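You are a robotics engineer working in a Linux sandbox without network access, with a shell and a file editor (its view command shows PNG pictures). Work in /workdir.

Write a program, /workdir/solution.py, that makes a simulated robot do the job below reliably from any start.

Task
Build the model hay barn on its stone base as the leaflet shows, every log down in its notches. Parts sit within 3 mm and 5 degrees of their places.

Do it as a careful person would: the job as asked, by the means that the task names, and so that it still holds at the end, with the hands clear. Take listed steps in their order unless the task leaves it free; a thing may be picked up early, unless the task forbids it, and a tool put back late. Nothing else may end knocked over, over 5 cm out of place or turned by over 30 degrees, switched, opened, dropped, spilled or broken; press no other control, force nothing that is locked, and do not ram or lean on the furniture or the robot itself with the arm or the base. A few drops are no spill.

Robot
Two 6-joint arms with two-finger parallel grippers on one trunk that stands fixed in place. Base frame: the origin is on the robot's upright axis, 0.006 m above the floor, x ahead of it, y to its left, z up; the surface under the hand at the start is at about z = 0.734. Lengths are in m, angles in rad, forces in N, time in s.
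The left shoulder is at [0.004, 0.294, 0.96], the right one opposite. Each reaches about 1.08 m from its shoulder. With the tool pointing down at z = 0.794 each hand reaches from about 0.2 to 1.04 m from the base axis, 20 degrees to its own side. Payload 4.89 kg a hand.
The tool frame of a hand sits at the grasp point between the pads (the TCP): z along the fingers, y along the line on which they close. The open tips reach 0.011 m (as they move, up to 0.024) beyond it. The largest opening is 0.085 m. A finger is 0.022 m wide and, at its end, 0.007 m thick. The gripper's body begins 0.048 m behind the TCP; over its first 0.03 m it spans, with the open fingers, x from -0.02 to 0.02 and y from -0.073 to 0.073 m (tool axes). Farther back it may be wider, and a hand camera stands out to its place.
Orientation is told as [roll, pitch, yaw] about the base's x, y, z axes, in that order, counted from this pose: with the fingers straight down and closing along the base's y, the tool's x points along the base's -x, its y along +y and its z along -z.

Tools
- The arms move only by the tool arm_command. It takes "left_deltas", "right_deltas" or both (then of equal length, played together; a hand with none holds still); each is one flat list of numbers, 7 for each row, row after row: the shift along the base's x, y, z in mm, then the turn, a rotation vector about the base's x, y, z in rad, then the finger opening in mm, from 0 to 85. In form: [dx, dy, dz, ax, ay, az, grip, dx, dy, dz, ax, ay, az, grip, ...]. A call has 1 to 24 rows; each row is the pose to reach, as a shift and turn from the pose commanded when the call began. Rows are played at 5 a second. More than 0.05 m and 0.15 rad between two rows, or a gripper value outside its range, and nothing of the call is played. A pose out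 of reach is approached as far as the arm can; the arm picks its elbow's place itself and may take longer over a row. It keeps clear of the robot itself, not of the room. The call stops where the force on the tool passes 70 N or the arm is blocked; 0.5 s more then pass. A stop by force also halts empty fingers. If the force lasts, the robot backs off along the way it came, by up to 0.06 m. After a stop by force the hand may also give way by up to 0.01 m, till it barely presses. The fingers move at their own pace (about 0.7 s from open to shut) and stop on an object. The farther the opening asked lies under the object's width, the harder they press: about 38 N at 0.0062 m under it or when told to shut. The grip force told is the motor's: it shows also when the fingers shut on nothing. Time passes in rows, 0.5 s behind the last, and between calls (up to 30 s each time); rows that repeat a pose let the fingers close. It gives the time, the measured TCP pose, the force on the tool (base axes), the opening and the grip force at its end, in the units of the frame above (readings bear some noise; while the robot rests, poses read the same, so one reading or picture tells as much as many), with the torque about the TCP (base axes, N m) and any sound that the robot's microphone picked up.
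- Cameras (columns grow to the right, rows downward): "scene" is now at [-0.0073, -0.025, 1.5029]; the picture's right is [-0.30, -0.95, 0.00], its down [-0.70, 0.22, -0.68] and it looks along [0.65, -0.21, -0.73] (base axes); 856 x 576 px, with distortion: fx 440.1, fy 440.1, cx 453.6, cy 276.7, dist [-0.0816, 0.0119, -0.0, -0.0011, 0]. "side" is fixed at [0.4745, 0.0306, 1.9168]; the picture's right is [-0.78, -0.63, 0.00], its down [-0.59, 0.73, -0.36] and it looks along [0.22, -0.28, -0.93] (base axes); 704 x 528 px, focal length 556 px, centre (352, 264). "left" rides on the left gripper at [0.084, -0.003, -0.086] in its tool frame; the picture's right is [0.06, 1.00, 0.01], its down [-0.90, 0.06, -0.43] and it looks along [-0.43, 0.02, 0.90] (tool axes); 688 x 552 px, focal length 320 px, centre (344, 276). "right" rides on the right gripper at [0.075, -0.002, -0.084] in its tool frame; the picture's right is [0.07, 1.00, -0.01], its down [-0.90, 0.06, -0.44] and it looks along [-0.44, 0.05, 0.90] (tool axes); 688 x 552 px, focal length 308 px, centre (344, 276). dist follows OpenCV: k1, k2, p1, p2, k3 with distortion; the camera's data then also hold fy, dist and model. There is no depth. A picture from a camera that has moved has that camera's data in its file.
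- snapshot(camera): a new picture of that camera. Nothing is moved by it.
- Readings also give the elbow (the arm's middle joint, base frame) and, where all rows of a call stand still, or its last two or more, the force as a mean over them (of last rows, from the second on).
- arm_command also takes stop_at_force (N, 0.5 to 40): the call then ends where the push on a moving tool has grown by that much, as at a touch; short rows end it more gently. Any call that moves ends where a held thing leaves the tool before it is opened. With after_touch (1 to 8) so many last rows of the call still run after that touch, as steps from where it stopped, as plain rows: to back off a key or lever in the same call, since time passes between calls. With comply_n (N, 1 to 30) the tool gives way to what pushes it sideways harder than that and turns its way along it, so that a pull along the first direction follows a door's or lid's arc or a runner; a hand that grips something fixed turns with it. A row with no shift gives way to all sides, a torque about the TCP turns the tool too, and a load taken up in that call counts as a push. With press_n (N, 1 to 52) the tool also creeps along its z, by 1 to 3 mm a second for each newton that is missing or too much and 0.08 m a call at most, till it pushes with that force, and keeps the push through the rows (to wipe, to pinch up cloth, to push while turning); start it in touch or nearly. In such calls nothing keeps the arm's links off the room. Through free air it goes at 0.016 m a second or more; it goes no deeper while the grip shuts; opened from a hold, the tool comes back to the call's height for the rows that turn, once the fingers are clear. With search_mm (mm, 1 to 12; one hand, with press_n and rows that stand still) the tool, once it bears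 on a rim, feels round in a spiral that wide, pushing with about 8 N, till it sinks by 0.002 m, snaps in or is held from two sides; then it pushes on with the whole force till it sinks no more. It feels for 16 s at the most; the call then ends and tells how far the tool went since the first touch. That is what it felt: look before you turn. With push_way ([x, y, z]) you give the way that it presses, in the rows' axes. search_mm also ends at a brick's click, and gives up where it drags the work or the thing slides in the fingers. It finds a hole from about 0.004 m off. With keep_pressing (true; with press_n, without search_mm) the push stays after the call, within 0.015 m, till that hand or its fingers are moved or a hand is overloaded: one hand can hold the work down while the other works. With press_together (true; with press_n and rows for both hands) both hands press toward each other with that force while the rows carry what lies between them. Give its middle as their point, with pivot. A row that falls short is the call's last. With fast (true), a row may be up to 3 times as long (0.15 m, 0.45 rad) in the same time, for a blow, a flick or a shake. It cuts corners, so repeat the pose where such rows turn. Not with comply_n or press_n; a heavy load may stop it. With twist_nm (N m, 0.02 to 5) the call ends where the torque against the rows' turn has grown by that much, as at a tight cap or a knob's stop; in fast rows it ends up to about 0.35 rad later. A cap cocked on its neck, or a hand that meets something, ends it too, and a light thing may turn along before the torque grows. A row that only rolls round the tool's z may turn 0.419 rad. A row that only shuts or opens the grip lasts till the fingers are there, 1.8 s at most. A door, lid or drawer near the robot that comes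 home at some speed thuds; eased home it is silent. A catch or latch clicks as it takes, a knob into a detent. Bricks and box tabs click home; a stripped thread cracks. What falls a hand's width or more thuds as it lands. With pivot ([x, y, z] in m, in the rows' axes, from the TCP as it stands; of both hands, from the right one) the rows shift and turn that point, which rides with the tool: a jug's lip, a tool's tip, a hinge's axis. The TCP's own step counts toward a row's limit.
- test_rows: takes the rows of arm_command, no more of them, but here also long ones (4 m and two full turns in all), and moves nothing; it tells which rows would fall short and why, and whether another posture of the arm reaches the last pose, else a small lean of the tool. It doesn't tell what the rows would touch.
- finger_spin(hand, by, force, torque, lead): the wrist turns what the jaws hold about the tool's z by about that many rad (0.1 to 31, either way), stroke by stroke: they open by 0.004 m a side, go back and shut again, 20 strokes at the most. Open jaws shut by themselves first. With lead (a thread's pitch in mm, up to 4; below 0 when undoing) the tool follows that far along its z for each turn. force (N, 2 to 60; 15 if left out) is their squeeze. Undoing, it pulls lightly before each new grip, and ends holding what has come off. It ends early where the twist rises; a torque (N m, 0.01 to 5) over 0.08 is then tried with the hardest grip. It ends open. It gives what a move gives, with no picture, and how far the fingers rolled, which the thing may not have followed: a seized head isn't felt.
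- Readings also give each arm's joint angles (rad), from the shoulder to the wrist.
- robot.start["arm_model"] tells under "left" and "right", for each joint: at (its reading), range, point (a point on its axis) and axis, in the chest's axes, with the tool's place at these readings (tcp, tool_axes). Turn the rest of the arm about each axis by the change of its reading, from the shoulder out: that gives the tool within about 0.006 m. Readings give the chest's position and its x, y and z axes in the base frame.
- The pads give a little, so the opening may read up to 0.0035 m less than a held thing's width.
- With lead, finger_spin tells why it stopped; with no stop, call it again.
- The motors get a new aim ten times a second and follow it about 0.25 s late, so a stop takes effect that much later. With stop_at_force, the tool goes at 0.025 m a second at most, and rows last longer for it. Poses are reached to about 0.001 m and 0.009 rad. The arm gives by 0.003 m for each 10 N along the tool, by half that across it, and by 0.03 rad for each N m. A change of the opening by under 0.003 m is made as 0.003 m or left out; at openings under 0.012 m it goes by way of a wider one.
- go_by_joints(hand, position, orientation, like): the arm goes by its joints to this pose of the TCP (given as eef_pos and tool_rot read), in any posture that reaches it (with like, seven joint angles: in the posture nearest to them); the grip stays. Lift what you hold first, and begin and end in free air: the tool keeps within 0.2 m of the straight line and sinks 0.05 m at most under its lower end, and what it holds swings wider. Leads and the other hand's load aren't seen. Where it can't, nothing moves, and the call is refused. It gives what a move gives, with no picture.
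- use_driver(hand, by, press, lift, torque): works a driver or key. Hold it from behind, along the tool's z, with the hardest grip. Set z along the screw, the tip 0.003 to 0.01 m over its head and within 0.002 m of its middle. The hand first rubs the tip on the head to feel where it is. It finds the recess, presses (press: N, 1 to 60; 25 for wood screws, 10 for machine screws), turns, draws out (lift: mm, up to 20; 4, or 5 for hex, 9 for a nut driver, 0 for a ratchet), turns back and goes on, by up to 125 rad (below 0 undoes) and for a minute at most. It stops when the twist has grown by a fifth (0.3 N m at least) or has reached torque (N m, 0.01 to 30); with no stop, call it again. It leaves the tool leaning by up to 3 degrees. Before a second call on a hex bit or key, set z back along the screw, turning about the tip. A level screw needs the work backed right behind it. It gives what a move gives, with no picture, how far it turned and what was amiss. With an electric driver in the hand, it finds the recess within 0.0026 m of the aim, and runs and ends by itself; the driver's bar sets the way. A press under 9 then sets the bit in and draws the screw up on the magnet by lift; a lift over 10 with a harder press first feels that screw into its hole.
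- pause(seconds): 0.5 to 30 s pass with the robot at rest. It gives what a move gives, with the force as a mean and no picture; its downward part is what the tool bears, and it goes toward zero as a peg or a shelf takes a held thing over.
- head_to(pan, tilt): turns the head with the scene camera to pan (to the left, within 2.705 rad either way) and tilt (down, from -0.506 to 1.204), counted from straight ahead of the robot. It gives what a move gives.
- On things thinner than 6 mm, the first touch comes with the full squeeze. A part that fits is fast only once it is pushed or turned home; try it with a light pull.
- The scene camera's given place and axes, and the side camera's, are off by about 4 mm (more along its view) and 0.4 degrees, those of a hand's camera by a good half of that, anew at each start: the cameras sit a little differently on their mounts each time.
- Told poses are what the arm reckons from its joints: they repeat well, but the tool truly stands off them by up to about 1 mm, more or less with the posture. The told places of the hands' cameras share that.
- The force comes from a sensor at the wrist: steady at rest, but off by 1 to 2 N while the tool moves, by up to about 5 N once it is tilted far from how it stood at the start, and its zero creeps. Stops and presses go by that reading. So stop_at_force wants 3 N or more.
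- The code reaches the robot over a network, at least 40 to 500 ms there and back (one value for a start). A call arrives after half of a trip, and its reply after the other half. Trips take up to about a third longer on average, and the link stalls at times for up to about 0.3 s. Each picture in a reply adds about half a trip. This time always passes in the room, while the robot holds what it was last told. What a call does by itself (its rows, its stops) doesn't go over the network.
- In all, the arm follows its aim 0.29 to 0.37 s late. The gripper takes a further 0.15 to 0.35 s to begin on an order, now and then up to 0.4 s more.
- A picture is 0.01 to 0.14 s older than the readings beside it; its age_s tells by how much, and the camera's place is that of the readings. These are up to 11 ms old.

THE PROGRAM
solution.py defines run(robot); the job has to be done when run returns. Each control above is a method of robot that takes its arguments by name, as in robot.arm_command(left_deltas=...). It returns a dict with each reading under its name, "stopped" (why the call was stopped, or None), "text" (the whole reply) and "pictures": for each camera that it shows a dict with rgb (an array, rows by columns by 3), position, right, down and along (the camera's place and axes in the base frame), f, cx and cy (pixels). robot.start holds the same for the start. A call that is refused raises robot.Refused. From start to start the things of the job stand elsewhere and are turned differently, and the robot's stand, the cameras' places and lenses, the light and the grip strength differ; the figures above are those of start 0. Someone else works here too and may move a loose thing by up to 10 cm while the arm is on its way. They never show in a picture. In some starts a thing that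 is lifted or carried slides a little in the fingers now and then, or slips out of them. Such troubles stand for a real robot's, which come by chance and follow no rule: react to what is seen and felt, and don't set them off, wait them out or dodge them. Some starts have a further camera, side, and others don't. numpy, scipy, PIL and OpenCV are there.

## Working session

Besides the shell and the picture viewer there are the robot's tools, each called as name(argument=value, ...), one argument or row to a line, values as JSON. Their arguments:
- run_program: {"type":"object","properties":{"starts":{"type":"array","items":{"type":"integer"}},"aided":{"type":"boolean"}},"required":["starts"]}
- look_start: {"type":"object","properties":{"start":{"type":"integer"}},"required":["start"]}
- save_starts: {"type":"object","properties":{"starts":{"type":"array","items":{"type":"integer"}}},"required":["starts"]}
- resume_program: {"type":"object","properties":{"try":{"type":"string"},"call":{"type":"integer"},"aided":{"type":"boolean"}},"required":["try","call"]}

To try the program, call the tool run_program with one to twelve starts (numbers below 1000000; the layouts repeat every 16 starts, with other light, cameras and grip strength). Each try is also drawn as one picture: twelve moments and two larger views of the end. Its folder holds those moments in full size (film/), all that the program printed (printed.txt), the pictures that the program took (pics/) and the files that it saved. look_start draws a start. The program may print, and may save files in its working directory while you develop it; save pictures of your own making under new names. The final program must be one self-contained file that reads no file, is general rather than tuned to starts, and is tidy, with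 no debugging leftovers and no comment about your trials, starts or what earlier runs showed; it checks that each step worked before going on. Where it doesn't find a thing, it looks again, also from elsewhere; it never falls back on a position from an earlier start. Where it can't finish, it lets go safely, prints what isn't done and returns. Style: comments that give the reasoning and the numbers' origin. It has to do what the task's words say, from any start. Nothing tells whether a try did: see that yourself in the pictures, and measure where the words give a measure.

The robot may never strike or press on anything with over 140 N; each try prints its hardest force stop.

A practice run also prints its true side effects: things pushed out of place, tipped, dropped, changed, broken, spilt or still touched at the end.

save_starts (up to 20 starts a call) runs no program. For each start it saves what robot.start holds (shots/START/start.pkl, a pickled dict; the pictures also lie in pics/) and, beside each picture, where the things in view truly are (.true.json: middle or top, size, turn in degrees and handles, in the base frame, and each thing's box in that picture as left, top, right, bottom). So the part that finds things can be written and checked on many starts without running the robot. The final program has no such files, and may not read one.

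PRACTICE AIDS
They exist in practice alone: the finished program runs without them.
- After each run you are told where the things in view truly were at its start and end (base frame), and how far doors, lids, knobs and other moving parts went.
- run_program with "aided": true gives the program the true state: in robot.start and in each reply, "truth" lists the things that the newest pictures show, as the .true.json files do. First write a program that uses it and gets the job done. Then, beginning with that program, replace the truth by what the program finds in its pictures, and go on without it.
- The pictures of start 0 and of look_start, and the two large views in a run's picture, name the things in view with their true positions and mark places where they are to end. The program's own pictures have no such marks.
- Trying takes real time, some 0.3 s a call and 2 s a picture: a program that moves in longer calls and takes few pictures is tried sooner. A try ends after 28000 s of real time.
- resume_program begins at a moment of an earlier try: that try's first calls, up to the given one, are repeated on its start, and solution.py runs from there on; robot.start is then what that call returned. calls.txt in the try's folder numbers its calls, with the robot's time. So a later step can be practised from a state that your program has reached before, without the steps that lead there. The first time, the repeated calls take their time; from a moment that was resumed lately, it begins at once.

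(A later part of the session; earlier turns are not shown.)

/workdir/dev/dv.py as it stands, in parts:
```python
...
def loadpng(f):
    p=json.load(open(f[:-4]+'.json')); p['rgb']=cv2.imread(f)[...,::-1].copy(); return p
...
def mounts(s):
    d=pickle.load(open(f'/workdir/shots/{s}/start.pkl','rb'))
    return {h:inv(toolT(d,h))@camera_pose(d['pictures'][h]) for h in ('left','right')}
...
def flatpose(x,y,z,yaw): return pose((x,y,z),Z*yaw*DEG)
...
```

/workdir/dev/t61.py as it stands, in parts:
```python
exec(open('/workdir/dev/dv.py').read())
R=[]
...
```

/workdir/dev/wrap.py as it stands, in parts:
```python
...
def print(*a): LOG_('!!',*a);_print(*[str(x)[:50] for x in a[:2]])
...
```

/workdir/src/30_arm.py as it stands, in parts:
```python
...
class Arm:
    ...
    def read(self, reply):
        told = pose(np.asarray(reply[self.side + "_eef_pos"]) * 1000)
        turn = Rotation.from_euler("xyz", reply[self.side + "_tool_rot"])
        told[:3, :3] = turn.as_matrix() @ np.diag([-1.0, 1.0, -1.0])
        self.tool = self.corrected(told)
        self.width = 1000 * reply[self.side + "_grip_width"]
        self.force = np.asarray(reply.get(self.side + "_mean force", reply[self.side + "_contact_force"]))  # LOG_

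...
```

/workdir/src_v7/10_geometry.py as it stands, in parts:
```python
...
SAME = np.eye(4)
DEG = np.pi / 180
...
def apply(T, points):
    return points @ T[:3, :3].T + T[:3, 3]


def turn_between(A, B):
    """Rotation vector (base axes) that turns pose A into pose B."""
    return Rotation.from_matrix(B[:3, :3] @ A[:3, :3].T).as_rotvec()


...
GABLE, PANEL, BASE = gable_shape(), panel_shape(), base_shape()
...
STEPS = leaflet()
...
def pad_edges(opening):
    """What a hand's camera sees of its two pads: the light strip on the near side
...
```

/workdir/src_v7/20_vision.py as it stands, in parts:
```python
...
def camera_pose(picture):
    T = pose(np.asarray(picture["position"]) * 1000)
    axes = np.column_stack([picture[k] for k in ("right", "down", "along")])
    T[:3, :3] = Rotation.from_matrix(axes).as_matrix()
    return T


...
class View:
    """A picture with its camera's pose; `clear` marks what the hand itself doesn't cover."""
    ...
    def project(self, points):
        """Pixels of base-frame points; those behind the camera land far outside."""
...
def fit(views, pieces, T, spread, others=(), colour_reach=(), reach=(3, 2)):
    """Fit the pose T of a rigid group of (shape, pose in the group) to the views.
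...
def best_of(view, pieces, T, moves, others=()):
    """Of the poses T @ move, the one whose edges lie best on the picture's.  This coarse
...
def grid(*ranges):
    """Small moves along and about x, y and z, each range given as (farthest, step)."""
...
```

View /workdir/runs/038_start503/film.png

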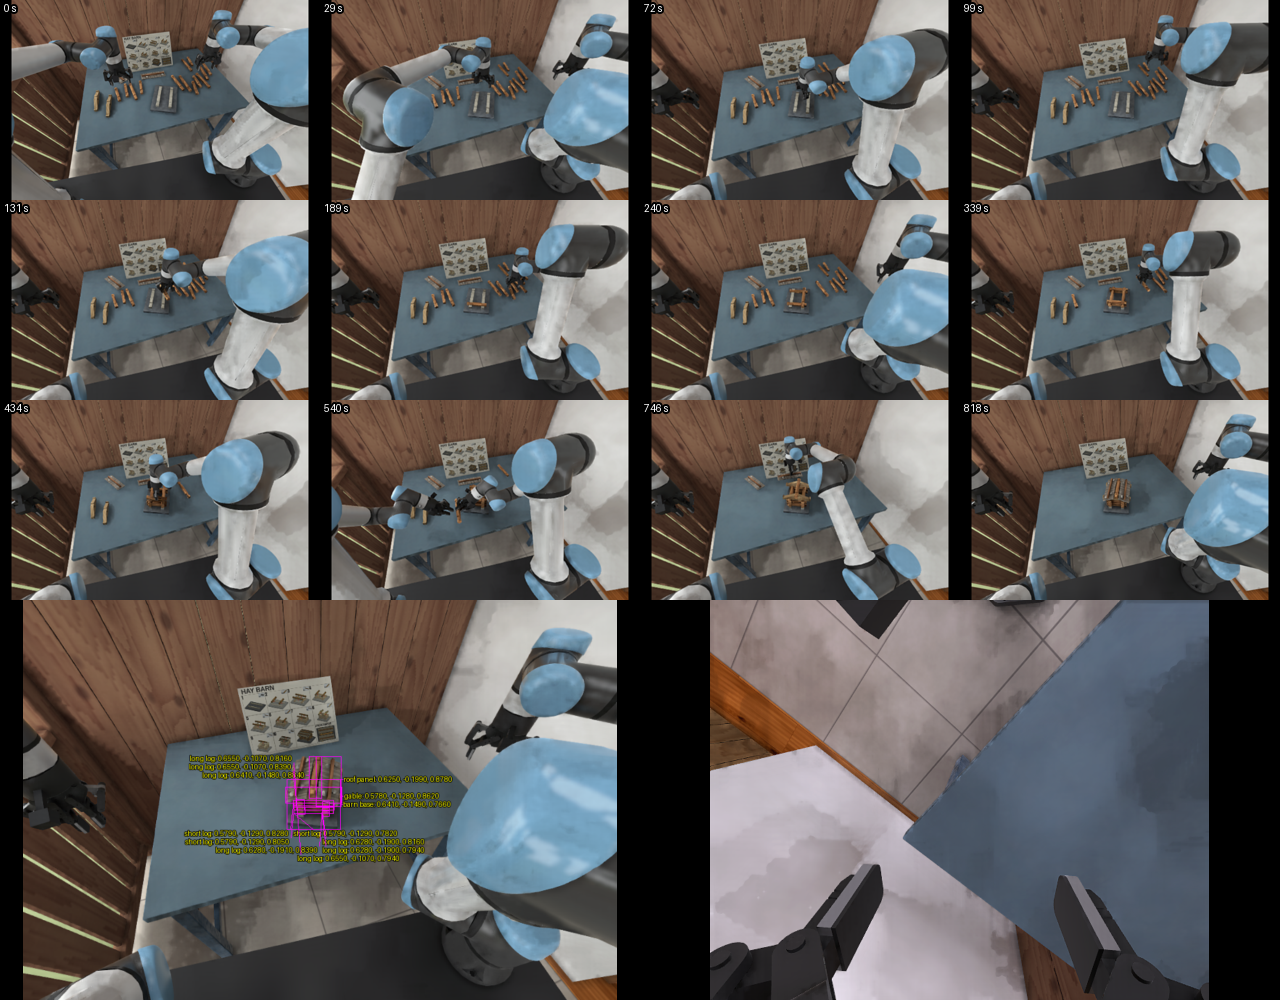

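run_program(
  starts=[508,510,511,512,513,514,515,516,517,518,519],
)

```text
start 508: the program ran to its end; ended at 773 s after 360 calls; force stops 0; side effects: none; picture: runs/040_start508/film.png
truly, at the start (base frame, m): barn base middle [0.768, -0.139, 0.749], turned -105.0 degrees; short log middle [0.894, -0.574, 0.743], turned 69.0 degrees; short log middle [0.773, 0.056, 0.743], turned 178.0 degrees; long log middle [1.025, -0.42, 0.743], turned -29.0 degrees; long log middle [0.692, -0.37, 0.743], turned 165.0 degrees; short log middle [0.686, 0.125, 0.743], turned 26.0 degrees; short log middle [0.569, -0.494, 0.743], turned 25.0 degrees; long log middle [0.688, -0.31, 0.743], turned -13.0 degrees; long log middle [0.831, 0.2, 0.743], turned -8.0 degrees; short log middle [0.918, -0.459, 0.743], turned 5.0 degrees; short log middle [0.722, -0.467, 0.743], turned -10.0 degrees; long log middle [0.823, 0.367, 0.743], turned -180.0 degrees; long log middle [1.09, -0.543, 0.743], turned -151.0 degrees; long log middle [0.715, -0.556, 0.743], turned 177.0 degrees; gable middle [0.882, 0.242, 0.754], turned -5.0 degrees; roof panel middle [0.973, 0.038, 0.742], turned -91.0 degrees
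truly, at the end (base frame, m): barn base middle [0.768, -0.139, 0.749], turned -105.0 degrees; short log middle [0.785, -0.076, 0.81], turned -15.0 degrees; short log middle [0.784, -0.075, 0.765], turned 165.0 degrees; long log middle [0.811, -0.15, 0.822], turned 75.0 degrees; long log middle [0.81, -0.15, 0.776], turned -105.0 degrees; short log middle [0.785, -0.075, 0.788], turned -15.0 degrees; short log middle [0.751, -0.203, 0.81], turned -15.0 degrees; long log middle [0.725, -0.127, 0.776], turned 75.0 degrees; long log middle [0.725, -0.128, 0.799], turned -105.0 degrees; short log middle [0.75, -0.203, 0.788], turned -15.0 degrees; short log middle [0.75, -0.203, 0.765], turned -15.0 degrees; long log middle [0.725, -0.128, 0.822], turned 75.0 degrees; long log middle [0.768, -0.14, 0.867], turned -104.0 degrees; long log middle [0.81, -0.151, 0.799], turned -105.0 degrees; gable middle [0.784, -0.075, 0.844], turned -15.0 degrees; roof panel middle [0.716, -0.125, 0.86], turned 75.0 degrees
a long log slipped out
The barn is built.

start 510: the program ran to its end; ended at 717 s after 361 calls; force stops 0; side effects: none; picture: runs/040_start510/film.png
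truly, at the start (base frame, m): barn base middle [0.603, -0.153, 0.755], turned 3.0 degrees; short log middle [0.691, 0.137, 0.75], turned 9.0 degrees; short log middle [0.739, -0.437, 0.75], turned -16.0 degrees; long log middle [0.512, -0.51, 0.75], turned -5.0 degrees; long log middle [0.702, -0.362, 0.75], turned -18.0 degrees; short log middle [0.855, -0.644, 0.75], turned 87.0 degrees; short log middle [0.706, -0.576, 0.75], turned -16.0 degrees; long log middle [0.724, -0.296, 0.75], turned -8.0 degrees; long log middle [0.688, 0.182, 0.75], turned 4.0 degrees; short log middle [0.931, -0.376, 0.75], turned -10.0 degrees; short log middle [0.715, -0.501, 0.75], turned -2.0 degrees; long log middle [0.909, -0.527, 0.75], turned 167.0 degrees; long log middle [0.716, 0.069, 0.75], turned 9.0 degrees; long log middle [0.721, -0.004, 0.75], turned -2.0 degrees; gable middle [0.695, 0.284, 0.761], turned -19.0 degrees; roof panel middle [0.905, 0.134, 0.749], turned -105.0 degrees
truly, at the end (base frame, m): barn base middle [0.603, -0.153, 0.755], turned 3.0 degrees; short log middle [0.668, -0.15, 0.771], turned -87.0 degrees; short log middle [0.537, -0.156, 0.771], turned 93.0 degrees; long log middle [0.604, -0.197, 0.805], turned 3.0 degrees; long log middle [0.604, -0.197, 0.783], turned 3.0 degrees; short log middle [0.536, -0.156, 0.817], turned -87.0 degrees; short log middle [0.668, -0.15, 0.817], turned 93.0 degrees; long log middle [0.603, -0.153, 0.873], turned 3.0 degrees; long log middle [0.6, -0.109, 0.828], turned 3.0 degrees; short log middle [0.668, -0.15, 0.794], turned 93.0 degrees; short log middle [0.536, -0.156, 0.794], turned 93.0 degrees; long log middle [0.605, -0.197, 0.828], turned -177.0 degrees; long log middle [0.6, -0.109,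 0.805], turned 3.0 degrees; long log middle [0.6, -0.109, 0.783], turned 3.0 degrees; gable middle [0.668, -0.149, 0.851], turned -87.0 degrees; roof panel middle [0.605, -0.206, 0.867], turned 3.0 degrees
a long log slipped out
a gable slipped out
a long log slipped out
The barn is built.

start 511: the program ran to its end; ended at 747 s after 340 calls; force stops 0; side effects: none; picture: runs/040_start511/film.png
truly, at the start (base frame, m): barn base middle [0.812, -0.164, 0.764], turned -102.0 degrees; short log middle [0.794, -0.709, 0.759], turned 81.0 degrees; short log middle [0.692, -0.69, 0.759], turned 79.0 degrees; long log middle [0.703, -0.517, 0.759], turned -168.0 degrees; long log middle [0.719, -0.414, 0.759], turned -5.0 degrees; short log middle [0.838, -0.385, 0.759], turned 170.0 degrees; short log middle [0.798, -0.584, 0.759], turned -26.0 degrees; long log middle [0.941, -0.682, 0.759], turned 69.0 degrees; long log middle [0.974, -0.551, 0.759], turned 173.0 degrees; short log middle [1.025, -0.462, 0.759], turned -21.0 degrees; short log middle [0.706, 0.087, 0.759], turned -16.0 degrees; long log middle [0.935, 0.347, 0.759], turned -179.0 degrees; long log middle [0.758, 0.021, 0.759], turned 0.0 degrees; long log middle [0.64, -0.116, 0.759], turned 64.0 degrees; gable middle [0.793, 0.157, 0.77], turned -8.0 degrees; roof panel middle [1.05, 0.137, 0.758], turned 157.0 degrees
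truly, at the end (base frame, m): barn base middle [0.812, -0.164, 0.764], turned -102.0 degrees; short log middle [0.798, -0.228, 0.826], turned 167.0 degrees; short log middle [0.827, -0.099, 0.803], turned 167.0 degrees; long log middle [0.856, -0.173, 0.815], turned -103.0 degrees; long log middle [0.77, -0.154, 0.815], turned 77.0 degrees; short log middle [0.798, -0.229, 0.781], turned 168.0 degrees; short log middle [0.798, -0.229, 0.803], turned -13.0 degrees; long log middle [0.812, -0.164, 0.882], turned -103.0 degrees; long log middle [0.855, -0.174, 0.837], turned -103.0 degrees; short log middle [0.827, -0.1, 0.826], turned -13.0 degrees; short log middle [0.827, -0.1, 0.781], turned -13.0 degrees; long log middle [0.769, -0.154, 0.837], turned 77.0 degrees; long log middle [0.855, -0.174, 0.792], turned 78.0 degrees; long log middle [0.769, -0.154, 0.792], turned 78.0 degrees; gable middle [0.826, -0.099, 0.86], turned -13.0 degrees; roof panel middle [0.864, -0.176, 0.876], turned -103.0 degrees
The barn is built.

start 512: the program ran to its end; ended at 615 s after 306 calls; force stops 0; side effects: none; picture: runs/040_start512/film.png
truly, at the start (base frame, m): barn base middle [0.599, -0.148, 0.75], turned 135.0 degrees; short log middle [0.741, 0.115, 0.745], turned -176.0 degrees; short log middle [0.782, -0.477, 0.745], turned -26.0 degrees; long log middle [0.674, -0.698, 0.745], turned 171.0 degrees; long log middle [0.68, -0.646, 0.745], turned 180.0 degrees; short log middle [0.849, -0.611, 0.745], turned -2.0 degrees; short log middle [0.651, -0.579, 0.745], turned 3.0 degrees; long log middle [0.679, -0.514, 0.745], turned 165.0 degrees; long log middle [0.984, -0.568, 0.745], turned -67.0 degrees; short log middle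 [0.911, -0.711, 0.745], turned 147.0 degrees; short log middle [0.67, -0.33, 0.745], turned -165.0 degrees; long log middle [0.737, 0.063, 0.745], turned -7.0 degrees; long log middle [0.719, 0.004, 0.745], turned 1.0 degrees; long log middle [0.783, -0.257, 0.745], turned -87.0 degrees; gable middle [0.652, 0.162, 0.756], turned -173.0 degrees; roof panel middle [0.907, 0.07, 0.744], turned -84.0 degrees
truly, at the end (base frame, m): barn base middle [0.599, -0.148, 0.75], turned 135.0 degrees; short log middle [0.552, -0.102, 0.767], turned -134.0 degrees; short log middle [0.646, -0.194, 0.789], turned 46.0 degrees; long log middle [0.629, -0.116, 0.823], turned 135.0 degrees; long log middle [0.567, -0.179, 0.823], turned 135.0 degrees; short log middle [0.645, -0.195, 0.812], turned 45.0 degrees; short log middle [0.551, -0.101, 0.789], turned 46.0 degrees; long log middle [0.568, -0.179, 0.801], turned 135.0 degrees; long log middle [0.598, -0.148, 0.868], turned -45.0 degrees; short log middle [0.552, -0.102, 0.812], turned -135.0 degrees; short log middle [0.646, -0.195, 0.767], turned -135.0 degrees; long log middle [0.568, -0.18, 0.778], turned -44.0 degrees; long log middle [0.629, -0.117, 0.778], turned -44.0 degrees; long log middle [0.629, -0.117, 0.801], turned -45.0 degrees; gable middle [0.551, -0.102, 0.846], turned -135.0 degrees; roof panel middle [0.561, -0.186, 0.862], turned -45.0 degrees
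The barn is built.

start 513: the program ran to its end; ended at 696 s after 348 calls; force stops 0; side effects: none; picture: runs/040_start513/film.png
truly, at the start (base frame, m): barn base middle [0.745, -0.024, 0.754], turned -88.0 degrees; short log middle [1.091, -0.401, 0.749], turned -32.0 degrees; short log middle [0.707, -0.503, 0.749], turned 13.0 degrees; long log middle [0.806, -0.308, 0.749], turned 8.0 degrees; long log middle [0.746, 0.166, 0.749], turned 9.0 degrees; short log middle [0.764, -0.187, 0.749], turned 171.0 degrees; short log middle [0.725, -0.253, 0.749], turned 177.0 degrees; long log middle [0.749, 0.243, 0.749], turned 5.0 degrees; long log middle [0.481, 0.287, 0.749], turned 4.0 degrees; short log middle [1.025, -0.28, 0.749], turned -152.0 degrees; short log middle [0.577, 0.079, 0.749], turned -116.0 degrees; long log middle [0.959, -0.461, 0.749], turned -59.0 degrees; long log middle [0.75, -0.418, 0.749], turned 179.0 degrees; long log middle [0.567, -0.407, 0.749], turned 41.0 degrees; gable middle [0.689, 0.452, 0.76], turned 162.0 degrees; roof panel middle [0.962, 0.356, 0.748], turned -30.0 degrees
truly, at the end (base frame, m): barn base middle [0.745, -0.024, 0.754], turned -88.0 degrees; short log middle [0.743, 0.042, 0.815], turned 2.0 degrees; short log middle [0.743, 0.042, 0.793], turned 2.0 degrees; long log middle [0.789, -0.022, 0.804], turned 92.0 degrees; long log middle [0.701, -0.025, 0.781], turned -88.0 degrees; short log middle [0.747, -0.09, 0.77], turned -178.0 degrees; short log middle [0.748, -0.09, 0.793], turned -178.0 degrees; long log middle [0.789, -0.022, 0.781], turned -88.0 degrees; long log middle [0.701, -0.026, 0.804], turned -88.0 degrees; short log middle [0.748, -0.09,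 0.815], turned -178.0 degrees; short log middle [0.743, 0.042, 0.77], turned -178.0 degrees; long log middle [0.745, -0.024, 0.872], turned 92.0 degrees; long log middle [0.701, -0.026, 0.827], turned -88.0 degrees; long log middle [0.789, -0.022, 0.827], turned 92.0 degrees; gable middle [0.748, -0.09, 0.849], turned -178.0 degrees; roof panel middle [0.692, -0.025, 0.865], turned -88.0 degrees
The barn is built.

start 514: the program ran to its end; ended at 726 s after 379 calls; force stops 0; side effects: none; picture: runs/040_start514/film.png
truly, at the start (base frame, m): barn base middle [0.658, -0.166, 0.754], turned -2.0 degrees; short log middle [0.792, -0.573, 0.749], turned -32.0 degrees; short log middle [0.592, -0.366, 0.749], turned 18.0 degrees; long log middle [0.547, -0.479, 0.749], turned 165.0 degrees; long log middle [0.658, 0.109, 0.749], turned -176.0 degrees; short log middle [0.846, -0.666, 0.749], turned 178.0 degrees; short log middle [0.956, -0.53, 0.749], turned 13.0 degrees; long log middle [0.817, -0.434, 0.749], turned -152.0 degrees; long log middle [0.671, 0.158, 0.749], turned -171.0 degrees; short log middle [0.642, -0.667, 0.749], turned 83.0 degrees; short log middle [0.629, -0.558, 0.749], turned -20.0 degrees; long log middle [0.53, -0.611, 0.749], turned -72.0 degrees; long log middle [0.667, 0.051, 0.749], turned 10.0 degrees; long log middle [0.782, -0.018, 0.749], turned 4.0 degrees; gable middle [0.82, 0.216, 0.76], turned -90.0 degrees; roof panel middle [0.991, 0.185, 0.748], turned 161.0 degrees
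truly, at the end (base frame, m): barn base middle [0.658, -0.166, 0.754], turned -2.0 degrees; short log middle [0.724, -0.169, 0.793], turned 88.0 degrees; short log middle [0.592, -0.164, 0.77], turned 88.0 degrees; long log middle [0.656, -0.21, 0.827], turned 178.0 degrees; long log middle [0.659, -0.122, 0.804], turned 178.0 degrees; short log middle [0.724, -0.168, 0.815], turned -92.0 degrees; short log middle [0.592, -0.164, 0.815], turned 88.0 degrees; long log middle [0.657, -0.21, 0.804], turned 178.0 degrees; long log middle [0.657, -0.166, 0.872], turned 178.0 degrees; short log middle [0.592, -0.164, 0.793], turned -92.0 degrees; short log middle [0.724, -0.169, 0.77], turned 88.0 degrees; long log middle [0.659, -0.122, 0.827], turned -2.0 degrees; long log middle [0.657, -0.21, 0.781], turned -2.0 degrees; long log middle [0.66, -0.122, 0.781], turned -2.0 degrees; gable middle [0.723, -0.169, 0.849], turned -92.0 degrees; roof panel middle [0.66, -0.113, 0.865], turned 178.0 degrees
a short log slipped out
a long log slipped out
The barn is built.

start 515: the program ran to its end; ended at 667 s after 331 calls; force stops 0; side effects: none; picture: runs/040_start515/film.png
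truly, at the start (base frame, m): barn base middle [0.696, -0.103, 0.748], turned -82.0 degrees; short log middle [0.963, -0.359, 0.743], turned 154.0 degrees; short log middle [0.642, -0.361, 0.743], turned 10.0 degrees; long log middle [0.701, -0.449, 0.743], turned 155.0 degrees; long log middle [0.73, 0.109, 0.743], turned 1.0 degrees; short log middle [0.694, 0.063, 0.743], turned 5.0 degrees; short log middle [0.605, -0.626, 0.743], turned -64.0 degrees; long log middle [0.563, -0.501, 0.743], turned 174.0 degrees; long log middle [0.676, 0.151, 0.743], turned -173.0 degrees; short log middle [0.706, 0.209, 0.743], turned 172.0 degrees; short log middle [0.699, -0.292, 0.743], turned 12.0 degrees; long log middle [0.752, -0.593, 0.743], turned -135.0 degrees; long log middle [0.969, -0.534, 0.743], turned 88.0 degrees; long log middle [0.872, -0.484, 0.743], turned 93.0 degrees; gable middle [0.668, 0.282, 0.754], turned 16.0 degrees; roof panel middle [0.889, 0.135, 0.742], turned -95.0 degrees
truly, at the end (base frame, m): barn base middle [0.696, -0.103, 0.748], turned -82.0 degrees; short log middle [0.706, -0.168, 0.81], turned -172.0 degrees; short log middle [0.706, -0.168, 0.787], turned 8.0 degrees; long log middle [0.653, -0.109, 0.799], turned -82.0 degrees; long log middle [0.74, -0.096, 0.776], turned -82.0 degrees; short log middle [0.687, -0.037, 0.765], turned 8.0 degrees; short log middle [0.687, -0.037, 0.81], turned 8.0 degrees; long log middle [0.74, -0.097, 0.799], turned -82.0 degrees; long log middle [0.653, -0.108, 0.776], turned 98.0 degrees; short log middle [0.687, -0.037, 0.787], turned -172.0 degrees; short log middle [0.706, -0.168, 0.765], turned 8.0 degrees; long log middle [0.653, -0.109, 0.821], turned -82.0 degrees; long log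 middle [0.697, -0.103, 0.866], turned -82.0 degrees; long log middle [0.74, -0.097, 0.821], turned -82.0 degrees; gable middle [0.688, -0.038, 0.844], turned 8.0 degrees; roof panel middle [0.644, -0.111, 0.86], turned -82.0 degrees
The barn is built.

start 516: the program ran to its end; ended at 757 s after 360 calls; force stops 0; side effects: none; picture: runs/040_start516/film.png
truly, at the start (base frame, m): barn base middle [0.699, -0.224, 0.749], turned 12.0 degrees; short log middle [0.539, -0.451, 0.744], turned 72.0 degrees; short log middle [0.746, -0.761, 0.744], turned -20.0 degrees; long log middle [0.758, -0.493, 0.744], turned 0.0 degrees; long log middle [0.738, 0.006, 0.744], turned 7.0 degrees; short log middle [0.883, -0.611, 0.744], turned 8.0 degrees; short log middle [0.904, -0.547, 0.744], turned 10.0 degrees; long log middle [0.892, -0.408, 0.744], turned -17.0 degrees; long log middle [0.655, -0.637, 0.744], turned 11.0 degrees; short log middle [1.014, -0.697, 0.744], turned 105.0 degrees; short log middle [0.708, -0.56, 0.744], turned 8.0 degrees; long log middle [0.764, 0.059, 0.744], turned 0.0 degrees; long log middle [0.772, 0.103, 0.744], turned -4.0 degrees; long log middle [0.82, -0.042, 0.744], turned 4.0 degrees; gable middle [0.797, 0.213, 0.755], turned -8.0 degrees; roof panel middle [1.012, 0.096, 0.743], turned -26.0 degrees
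truly, at the end (base frame, m): barn base middle [0.699, -0.224, 0.749], turned 12.0 degrees; short log middle [0.635, -0.238, 0.766], turned 102.0 degrees; short log middle [0.635, -0.238, 0.811], turned -78.0 degrees; long log middle [0.708, -0.268, 0.8], turned 12.0 degrees; long log middle [0.69, -0.182, 0.8], turned 12.0 degrees; short log middle [0.635, -0.238, 0.788], turned -78.0 degrees; short log middle [0.764, -0.211, 0.788], turned -78.0 degrees; long log middle [0.709, -0.268, 0.777], turned 12.0 degrees; long log middle [0.7, -0.225, 0.867], turned 11.0 degrees; short log middle [0.764, -0.212, 0.811], turned 102.0 degrees; short log middle [0.764, -0.211, 0.766], turned -78.0 degrees; long log middle [0.691, -0.182, 0.822], turned 12.0 degrees; long log middle [0.709, -0.268, 0.822], turned 12.0 degrees; long log middle [0.691, -0.182, 0.777], turned 12.0 degrees; gable middle [0.635, -0.238, 0.845], turned -78.0 degrees; roof panel middle [0.686, -0.173, 0.861], turned 12.0 degrees
a long log slipped out
the long log doesn't lie as it did
The barn is built.

start 517: the program ran to its end; ended at 790 s after 349 calls; force stops 0; side effects: none; picture: runs/040_start517/film.png
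truly, at the start (base frame, m): barn base middle [0.848, -0.06, 0.753], turned -86.0 degrees; short log middle [0.823, 0.112, 0.748], turned -163.0 degrees; short log middle [0.743, -0.509, 0.748], turned 65.0 degrees; long log middle [0.676, 0.019, 0.748], turned -73.0 degrees; long log middle [0.765, -0.258, 0.748], turned 1.0 degrees; short log middle [1.07, -0.456, 0.748], turned 9.0 degrees; short log middle [0.945, -0.42, 0.748], turned 106.0 degrees; long log middle [0.791, -0.342, 0.748], turned -9.0 degrees; long log middle [0.841, 0.253, 0.748], turned -8.0 degrees; short log middle [0.831, 0.211, 0.748], turned 173.0 degrees; short log middle [0.895, -0.612, 0.748], turned -170.0 degrees; long log middle [0.866, 0.443, 0.748], turned -168.0 degrees; long log middle [0.781, -0.409, 0.748], turned 1.0 degrees; long log middle [1.089, -0.514, 0.748], turned -176.0 degrees; gable middle [0.848, 0.31, 0.759], turned -4.0 degrees; roof panel middle [1.09, 0.338, 0.747], turned -122.0 degrees
truly, at the end (base frame, m): barn base middle [0.847, -0.06, 0.753], turned -86.0 degrees; short log middle [0.843, 0.005, 0.769], turned -176.0 degrees; short log middle [0.851, -0.126, 0.792], turned 4.0 degrees; long log middle [0.803, -0.064, 0.78], turned -86.0 degrees; long log middle [0.891, -0.058, 0.78], turned 94.0 degrees; short log middle [0.843, 0.006, 0.814], turned 4.0 degrees; short log middle [0.851, -0.126, 0.769], turned -176.0 degrees; long log middle [0.803, -0.063, 0.803], turned 94.0 degrees; long log middle [0.802, -0.063, 0.826], turned -86.0 degrees; short log middle [0.843, 0.005, 0.792], turned -176.0 degrees; short log middle [0.851, -0.126, 0.814], turned -176.0 degrees; long log middle [0.89, -0.057, 0.826], turned 94.0 degrees; long log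 middle [0.891, -0.057, 0.803], turned 94.0 degrees; long log middle [0.846, -0.06, 0.871], turned -86.0 degrees; gable middle [0.842, 0.005, 0.848], turned 4.0 degrees; roof panel middle [0.793, -0.064, 0.864], turned 94.0 degrees
The barn is built.

start 518: the program ran to its end; ended at 799 s after 362 calls; force stops 0; side effects: none; picture: runs/040_start518/film.png
truly, at the start (base frame, m): barn base middle [0.71, -0.114, 0.749], turned -85.0 degrees; short log middle [0.757, 0.055, 0.744], turned 179.0 degrees; short log middle [0.609, -0.572, 0.744], turned 24.0 degrees; long log middle [0.632, -0.404, 0.744], turned -9.0 degrees; long log middle [0.803, -0.654, 0.744], turned -175.0 degrees; short log middle [0.884, -0.538, 0.744], turned -1.0 degrees; short log middle [0.952, -0.382, 0.744], turned -2.0 degrees; long log middle [0.713, -0.281, 0.744], turned -6.0 degrees; long log middle [0.75, 0.205, 0.744], turned -179.0 degrees; short log middle [0.922, -0.474, 0.744], turned -19.0 degrees; short log middle [0.621, -0.444, 0.744], turned -9.0 degrees; long log middle [0.833, 0.144, 0.744], turned -6.0 degrees; long log middle [0.747, 0.099, 0.744], turned -4.0 degrees; long log middle [0.721, -0.329, 0.744], turned 177.0 degrees; gable middle [0.695, 0.28, 0.755], turned 13.0 degrees; roof panel middle [1.037, 0.217, 0.743], turned 91.0 degrees
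truly, at the end (base frame, m): barn base middle [0.71, -0.114, 0.749], turned -85.0 degrees; short log middle [0.704, -0.049, 0.766], turned -175.0 degrees; short log middle [0.715, -0.18, 0.811], turned 4.0 degrees; long log middle [0.666, -0.117, 0.822], turned 95.0 degrees; long log middle [0.71, -0.114, 0.867], turned -86.0 degrees; short log middle [0.705, -0.049, 0.788], turned 4.0 degrees; short log middle [0.715, -0.18, 0.766], turned 5.0 degrees; long log middle [0.666, -0.118, 0.777], turned 94.0 degrees; long log middle [0.754, -0.111, 0.822], turned 94.0 degrees; short log middle [0.714, -0.18, 0.788], turned 4.0 degrees; short log middle [0.705, -0.049, 0.811], turned 4.0 degrees; long log middle [0.754, -0.111, 0.8], turned -86.0 degrees; long log middle [0.753, -0.111, 0.777], turned -86.0 degrees; long log middle [0.666, -0.118, 0.8], turned -86.0 degrees; gable middle [0.705, -0.048, 0.845], turned 4.0 degrees; roof panel middle [0.657, -0.118, 0.861], turned 94.0 degrees
The barn is built.

start 519: the program ran to its end; ended at 710 s after 339 calls; force stops 0; side effects: none; picture: runs/040_start519/film.png
truly, at the start (base frame, m): barn base middle [0.598, -0.173, 0.766], turned -18.0 degrees; short log middle [1.018, -0.519, 0.761], turned 180.0 degrees; short log middle [0.741, -0.007, 0.761], turned -179.0 degrees; long log middle [0.966, -0.468, 0.761], turned 10.0 degrees; long log middle [0.724, -0.37, 0.761], turned 10.0 degrees; short log middle [0.694, 0.176, 0.761], turned -166.0 degrees; short log middle [0.726, 0.11, 0.761], turned 7.0 degrees; long log middle [0.741, -0.311, 0.761], turned 15.0 degrees; long log middle [0.883, -0.634, 0.761], turned 180.0 degrees; short log middle [0.659, -0.434, 0.761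], turned -5.0 degrees; short log middle [0.728, -0.478, 0.761], turned 4.0 degrees; long log middle [0.732, -0.532, 0.761], turned -168.0 degrees; long log middle [0.711, 0.059, 0.761], turned 13.0 degrees; long log middle [0.828, -0.581, 0.761], turned 179.0 degrees; gable middle [0.597, 0.233, 0.772], turned -1.0 degrees; roof panel middle [0.928, 0.184, 0.76], turned 34.0 degrees
truly, at the end (base frame, m): barn base middle [0.598, -0.173, 0.766], turned -18.0 degrees; short log middle [0.661, -0.193, 0.828], turned -107.0 degrees; short log middle [0.66, -0.193, 0.782], turned -108.0 degrees; long log middle [0.597, -0.173, 0.884], turned -17.0 degrees; long log middle [0.584, -0.215, 0.816], turned -18.0 degrees; short log middle [0.535, -0.153, 0.828], turned -107.0 degrees; short log middle [0.535, -0.153, 0.805], turned 72.0 degrees; long log middle [0.584, -0.215, 0.794], turned -18.0 degrees; long log middle [0.611, -0.131, 0.839], turned 163.0 degrees; short log middle [0.535, -0.153, 0.782], turned 72.0 degrees; short log middle [0.661, -0.193, 0.805], turned 72.0 degrees; long log middle [0.611, -0.131, 0.816], turned 162.0 degrees; long log middle [0.611, -0.131, 0.794], turned -18.0 degrees; long log middle [0.585, -0.215, 0.839], turned 163.0 degrees; gable middle [0.535, -0.154, 0.862], turned -107.0 degrees; roof panel middle [0.581, -0.224, 0.877], turned -17.0 degrees
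The barn is built.
```

save_starts(
  starts=[510,511,512,513,514,515,516,517,518,519],
)

```text
shots/510: start.pkl, pics/000_scene.true.json, pics/000_right.true.json, pics/000_left.true.json, pics/000_side.true.json
shots/511: start.pkl, pics/000_scene.true.json, pics/000_right.true.json, pics/000_left.true.json, pics/000_side.true.json
shots/512: start.pkl, pics/000_scene.true.json, pics/000_right.true.json, pics/000_left.true.json, pics/000_side.true.json
shots/513: start.pkl, pics/000_scene.true.json, pics/000_right.true.json, pics/000_left.true.json, pics/000_side.true.json
shots/514: start.pkl, pics/000_scene.true.json, pics/000_right.true.json, pics/000_left.true.json, pics/000_side.true.json
shots/515: start.pkl, pics/000_scene.true.json, pics/000_right.true.json, pics/000_left.true.json, pics/000_side.true.json
shots/516: start.pkl, pics/000_scene.true.json, pics/000_right.true.json, pics/000_left.true.json, pics/000_side.true.json
shots/517: start.pkl, pics/000_scene.true.json, pics/000_right.true.json, pics/000_left.true.json, pics/000_side.true.json
shots/518: start.pkl, pics/000_scene.true.json, pics/000_right.true.json, pics/000_left.true.json, pics/000_side.true.json
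shots/519: start.pkl, pics/000_scene.true.json, pics/000_right.true.json, pics/000_left.true.json, pics/000_side.true.json
```

```bash
cd /workdir && cat > dev/end040.txt <<'EOF'
508 B 768 -139 749 -105;S 785 -76 810 -15;S 784 -75 765 165;L 811 -150 822 75;L 810 -150 776 -105;S 785 -75 788 -15;S 751 -203 810 -15;L 725 -127 776 75;L 725 -128 799 -105;S 750 -203 788 -15;S 750 -203 765 -15;L 725 -128 822 75;L 768 -140 867 -104;L 810 -151 799 -105;G 784 -75 844 -15;P 716 -125 860 75
510 B 603 -153 755 3;S 668 -150 771 -87;S 537 -156 771 93;L 604 -197 805 3;L 604 -197 783 3;S 536 -156 817 -87;S 668 -150 817 93;L 603 -153 873 3;L 600 -109 828 3;S 668 -150 794 93;S 536 -156 794 93;L 605 -197 828 -177;L 600 -109 805 3;L 600 -109 783 3;G 668 -149 851 -87;P 605 -206 867 3
511 B 812 -164 764 -102;S 798 -228 826 167;S 827 -99 803 167;L 856 -173 815 -103;L 770 -154 815 77;S 798 -229 781 168;S 798 -229 803 -13;L 812 -164 882 -103;L 855 -174 837 -103;S 827 -100 826 -13;S 827 -100 781 -13;L 769 -154 837 77;L 855 -174 792 78;L 769 -154 792 78;G 826 -99 860 -13;P 864 -176 876 -103
512 B 599 -148 750 135;S 552 -102 767 -134;S 646 -194 789 46;L 629 -116 823 135;L 567 -179 823 135;S 645 -195 812 45;S 551 -101 789 46;L 568 -179 801 135;L 598 -148 868 -45;S 552 -102 812 -135;S 646 -195 767 -135;L 568 -180 778 -44;L 629 -117 778 -44;L 629 -117 801 -45;G 551 -102 846 -135;P 561 -186 862 -45
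513 B 745 -24 754 -88;S 743 42 815 2;S 743 42 793 2;L 789 -22 804 92;L 701 -25 781 -88;S 747 -90 770 -178;S 748 -90 793 -178;L 789 -22 781 -88;L 701 -26 804 -88;S 748 -90 815 -178;S 743 42 770 -178;L 745 -24 872 92;L 701 -26 827 -88;L 789 -22 827 92;G 748 -90 849 -178;P 692 -25 865 -88
514 B 658 -166 754 -2;S 724 -169 793 88;S 592 -164 770 88;L 656 -210 827 178;L 659 -122 804 178;S 724 -168 815 -92;S 592 -164 815 88;L 657 -210 804 178;L 657 -166 872 178;S 592 -164 793 -92;S 724 -169 770 88;L 659 -122 827 -2;L 657 -210 781 -2;L 660 -122 781 -2;G 723 -169 849 -92;P 660 -113 865 178
515 B 696 -103 748 -82;S 706 -168 810 -172;S 706 -168 787 8;L 653 -109 799 -82;L 740 -96 776 -82;S 687 -37 765 8;S 687 -37 810 8;L 740 -97 799 -82;L 653 -108 776 98;S 687 -37 787 -172;S 706 -168 765 8;L 653 -109 821 -82;L 697 -103 866 -82;L 740 -97 821 -82;G 688 -38 844 8;P 644 -111 860 -82
516 B 699 -224 749 12;S 635 -238 766 102;S 635 -238 811 -78;L 708 -268 800 12;L 690 -182 800 12;S 635 -238 788 -78;S 764 -211 788 -78;L 709 -268 777 12;L 700 -225 867 11;S 764 -212 811 102;S 764 -211 766 -78;L 691 -182 822 12;L 709 -268 822 12;L 691 -182 777 12;G 635 -238 845 -78;P 686 -173 861 12
517 B 847 -60 753 -86;S 843 5 769 -176;S 851 -126 792 4;L 803 -64 780 -86;L 891 -58 780 94;S 843 6 814 4;S 851 -126 769 -176;L 803 -63 803 94;L 802 -63 826 -86;S 843 5 792 -176;S 851 -126 814 -176;L 890 -57 826 94;L 891 -57 803 94;L 846 -60 871 -86;G 842 5 848 4;P 793 -64 864 94
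518 B 710 -114 749 -85;S 704 -49 766 -175;S 715 -180 811 4;L 666 -117 822 95;L 710 -114 867 -86;S 705 -49 788 4;S 715 -180 766 5;L 666 -118 777 94;L 754 -111 822 94;S 714 -180 788 4;S 705 -49 811 4;L 754 -111 800 -86;L 753 -111 777 -86;L 666 -118 800 -86;G 705 -48 845 4;P 657 -118 861 94
519 B 598 -173 766 -18;S 661 -193 828 -107;S 660 -193 782 -108;L 597 -173 884 -17;L 584 -215 816 -18;S 535 -153 828 -107;S 535 -153 805 72;L 584 -215 794 -18;L 611 -131 839 163;S 535 -153 782 72;S 661 -193 805 72;L 611 -131 816 162;L 611 -131 794 -18;L 585 -215 839 163;G 535 -154 862 -107;P 581 -224 877 -17
EOF
cat > dev/t62.py <<'EOF'
exec(open('/workdir/dev/dv.py').read())
np.set_printoptions(precision=1)
run=sys.argv[1]
N={'S':[(s*66,0,z) for s in(1,-1) for z in(32.5,55.1,77.7)],'L':[(0,s*44,z) for s in(1,-1) for z in(43.8,66.4,89)]+[(0,0,134)],'G':[(66,0,111.5),(-66,0,111.5)],'P':[(0,53.5,127.3),(0,-53.5,127.3)]}
built=[(BASE,SAME)]+[(s,T) for s,ss in STEPS for T in ss];ims=[]
for l in open(f'dev/end{run}.txt'):
    st,l=l.split(' ',1);E=[(e.split()[0],np.array(e.split()[1:],float)) for e in l.split(';')]
    b=E[0][1];B=flatpose(b[0],b[1],b[2]-16,b[3]);err=[];used=set()
    for k,e in E[1:]:
        d=norm(np.array(N[k])-apply(inv(B),e[:3]),axis=1);used.add((k,d.argmin()));err.append((round(d.min(),1),k,abs((e[3]-b[3]-90*(k in 'SG')+90)%180-90)))
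    fs=sorted(glob.glob(f'runs/{run}_start{st}/pics/*.png'),key=lambda f:int(os.path.basename(f).split('_')[0]))[-5:];h=fs[-1].split('_')[-1][:-4];m=mounts(st)[h]
    v=View(loadpng(f'runs/{run}_start{st}/pics/000_{h}.png'),m);pads=[(pad_edges(85.3),SAME)]
    s,_=fit([v],pads,best_of(v,pads,SAME,grid((14,1),(14,1),(22,1))),(3,3,3,.003,.003,.003),reach=(3,2,2))
    V=[]
    for f in fs:
        p=loadpng(f);tool=camera_pose(p)@inv(m);V.append(View(p,tool@inv(s)@m,tool=tool))
    T,_=fit(V,built,best_of(V[0],built,B,grid((4,1),(4,1))),(2,2,2,.003,.003,.01))
    T,_=fit(V,built[:1],T,(2,2,.1,1e-4,1e-4,.01),[(a,T@P) for a,P in built[1:]]);o=[]
    for i in range(13,18):
        oth=[(a,T@P) for j,(a,P) in enumerate(built) if j!=i];a,P=built[i]
        Q,sup=fit(V,[(a,SAME)],best_of(V[0],[(a,SAME)],T@P,grid((12 if a is PANEL else 3,1),(2,1)),oth),(3,3,3 if i>14 else .3,*[.03 if i>14 else .003]*2,.03),oth)
        o.append(f"{a.name[0]} {norm(apply(Q-T@P,a.middle)):.1f}/{norm(turn_between(Q,T@P))/DEG:.1f} ({sup:.2f})")
    print(st,'truth:',*([len(used),'seats, worst',max(err)[0],max(err)[1],max(e[2] for e in err),'deg'] if err else []),'| pictures:',' '.join(o),flush=True)
    u,w=np.rint(V[0].project(apply(T,Z*90))).astype(int);im=cv2.getRectSubPix(V[0].picture['rgb'][...,::-1].copy(),(380,340),(float(u),float(w)));cv2.putText(im,st,(5,20),0,.7,(0,255,255),2);ims.append(im)
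ims+=[0*ims[0]]*(-len(ims)%4);cv2.imwrite(f'v/end{run}.png',np.vstack([np.hstack(ims[i:i+4]) for i in range(0,len(ims),4)]))
EOF
```

```text
(no output)
```

```bash
cd /workdir && OMP_NUM_THREADS=1 python dev/t62.py 040
```

```text
508 truth: 15 seats, worst 1.2 S 1.0 deg | pictures: g 1.2/0.4 (0.95) g 1.1/0.2 (0.89) l 1.0/0.8 (0.86) r 0.7/0.2 (0.84) r 0.8/0.4 (0.79)
510 truth: 15 seats, worst 1.4 L 0.0 deg | pictures: g 1.1/0.3 (0.94) g 1.0/0.4 (0.94) l 1.0/0.9 (0.89) r 1.1/0.3 (0.84) r 1.2/0.1 (0.83)
511 truth: 15 seats, worst 1.5 S 1.0 deg | pictures: g 0.8/0.3 (0.96) g 0.4/0.4 (0.95) l 0.3/0.5 (0.87) r 1.4/0.3 (0.89) r 0.8/0.3 (0.86)
512 truth: 15 seats, worst 1.6 G 1.0 deg | pictures: g 0.7/0.0 (0.91) g 0.6/0.3 (0.91) l 1.0/0.8 (0.90) r 0.3/0.6 (0.79) r 0.7/0.2 (0.84)
513 truth: 15 seats, worst 1.0 S 0.0 deg | pictures: g 1.0/0.4 (0.92) g 1.8/0.8 (0.88) l 1.2/0.7 (0.81) r 1.2/0.4 (0.86) r 0.8/0.5 (0.83)
514 truth: 15 seats, worst 1.3 G 0.0 deg | pictures: g 0.8/0.1 (0.93) g 1.0/0.2 (0.91) l 1.1/1.2 (0.85) r 0.9/0.2 (0.81) r 1.0/0.3 (0.75)
515 truth: 15 seats, worst 1.3 P 0.0 deg | pictures: g 0.7/0.3 (0.96) g 0.9/0.2 (0.90) l 1.2/1.2 (0.76) r 1.4/0.3 (0.86) r 1.2/0.2 (0.87)
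516 truth: 15 seats, worst 2.4 P 1.0 deg | pictures: g 0.8/0.5 (0.91) g 0.8/0.3 (0.90) l 0.6/0.7 (0.91) r 1.9/0.3 (0.80) r 1.0/0.5 (0.81)
517 truth: 15 seats, worst 1.3 L 0.0 deg | pictures: g 1.3/0.5 (0.95) g 1.6/0.2 (0.93) l 1.4/0.3 (0.85) r 1.5/0.2 (0.85) r 1.2/0.3 (0.85)
518 truth: 15 seats, worst 1.8 S 1.0 deg | pictures: g 0.8/0.4 (0.94) g 0.6/0.4 (0.93) l 0.7/0.9 (0.85) r 0.5/0.5 (0.83) r 0.5/0.5 (0.85)
519 truth: 15 seats, worst 1.5 G 1.0 deg | pictures: g 0.8/0.6 (0.96) g 1.0/0.4 (0.93) l 0.2/0.7 (0.89) r 0.5/0.8 (0.84) r 0.4/0.6 (0.82)
```

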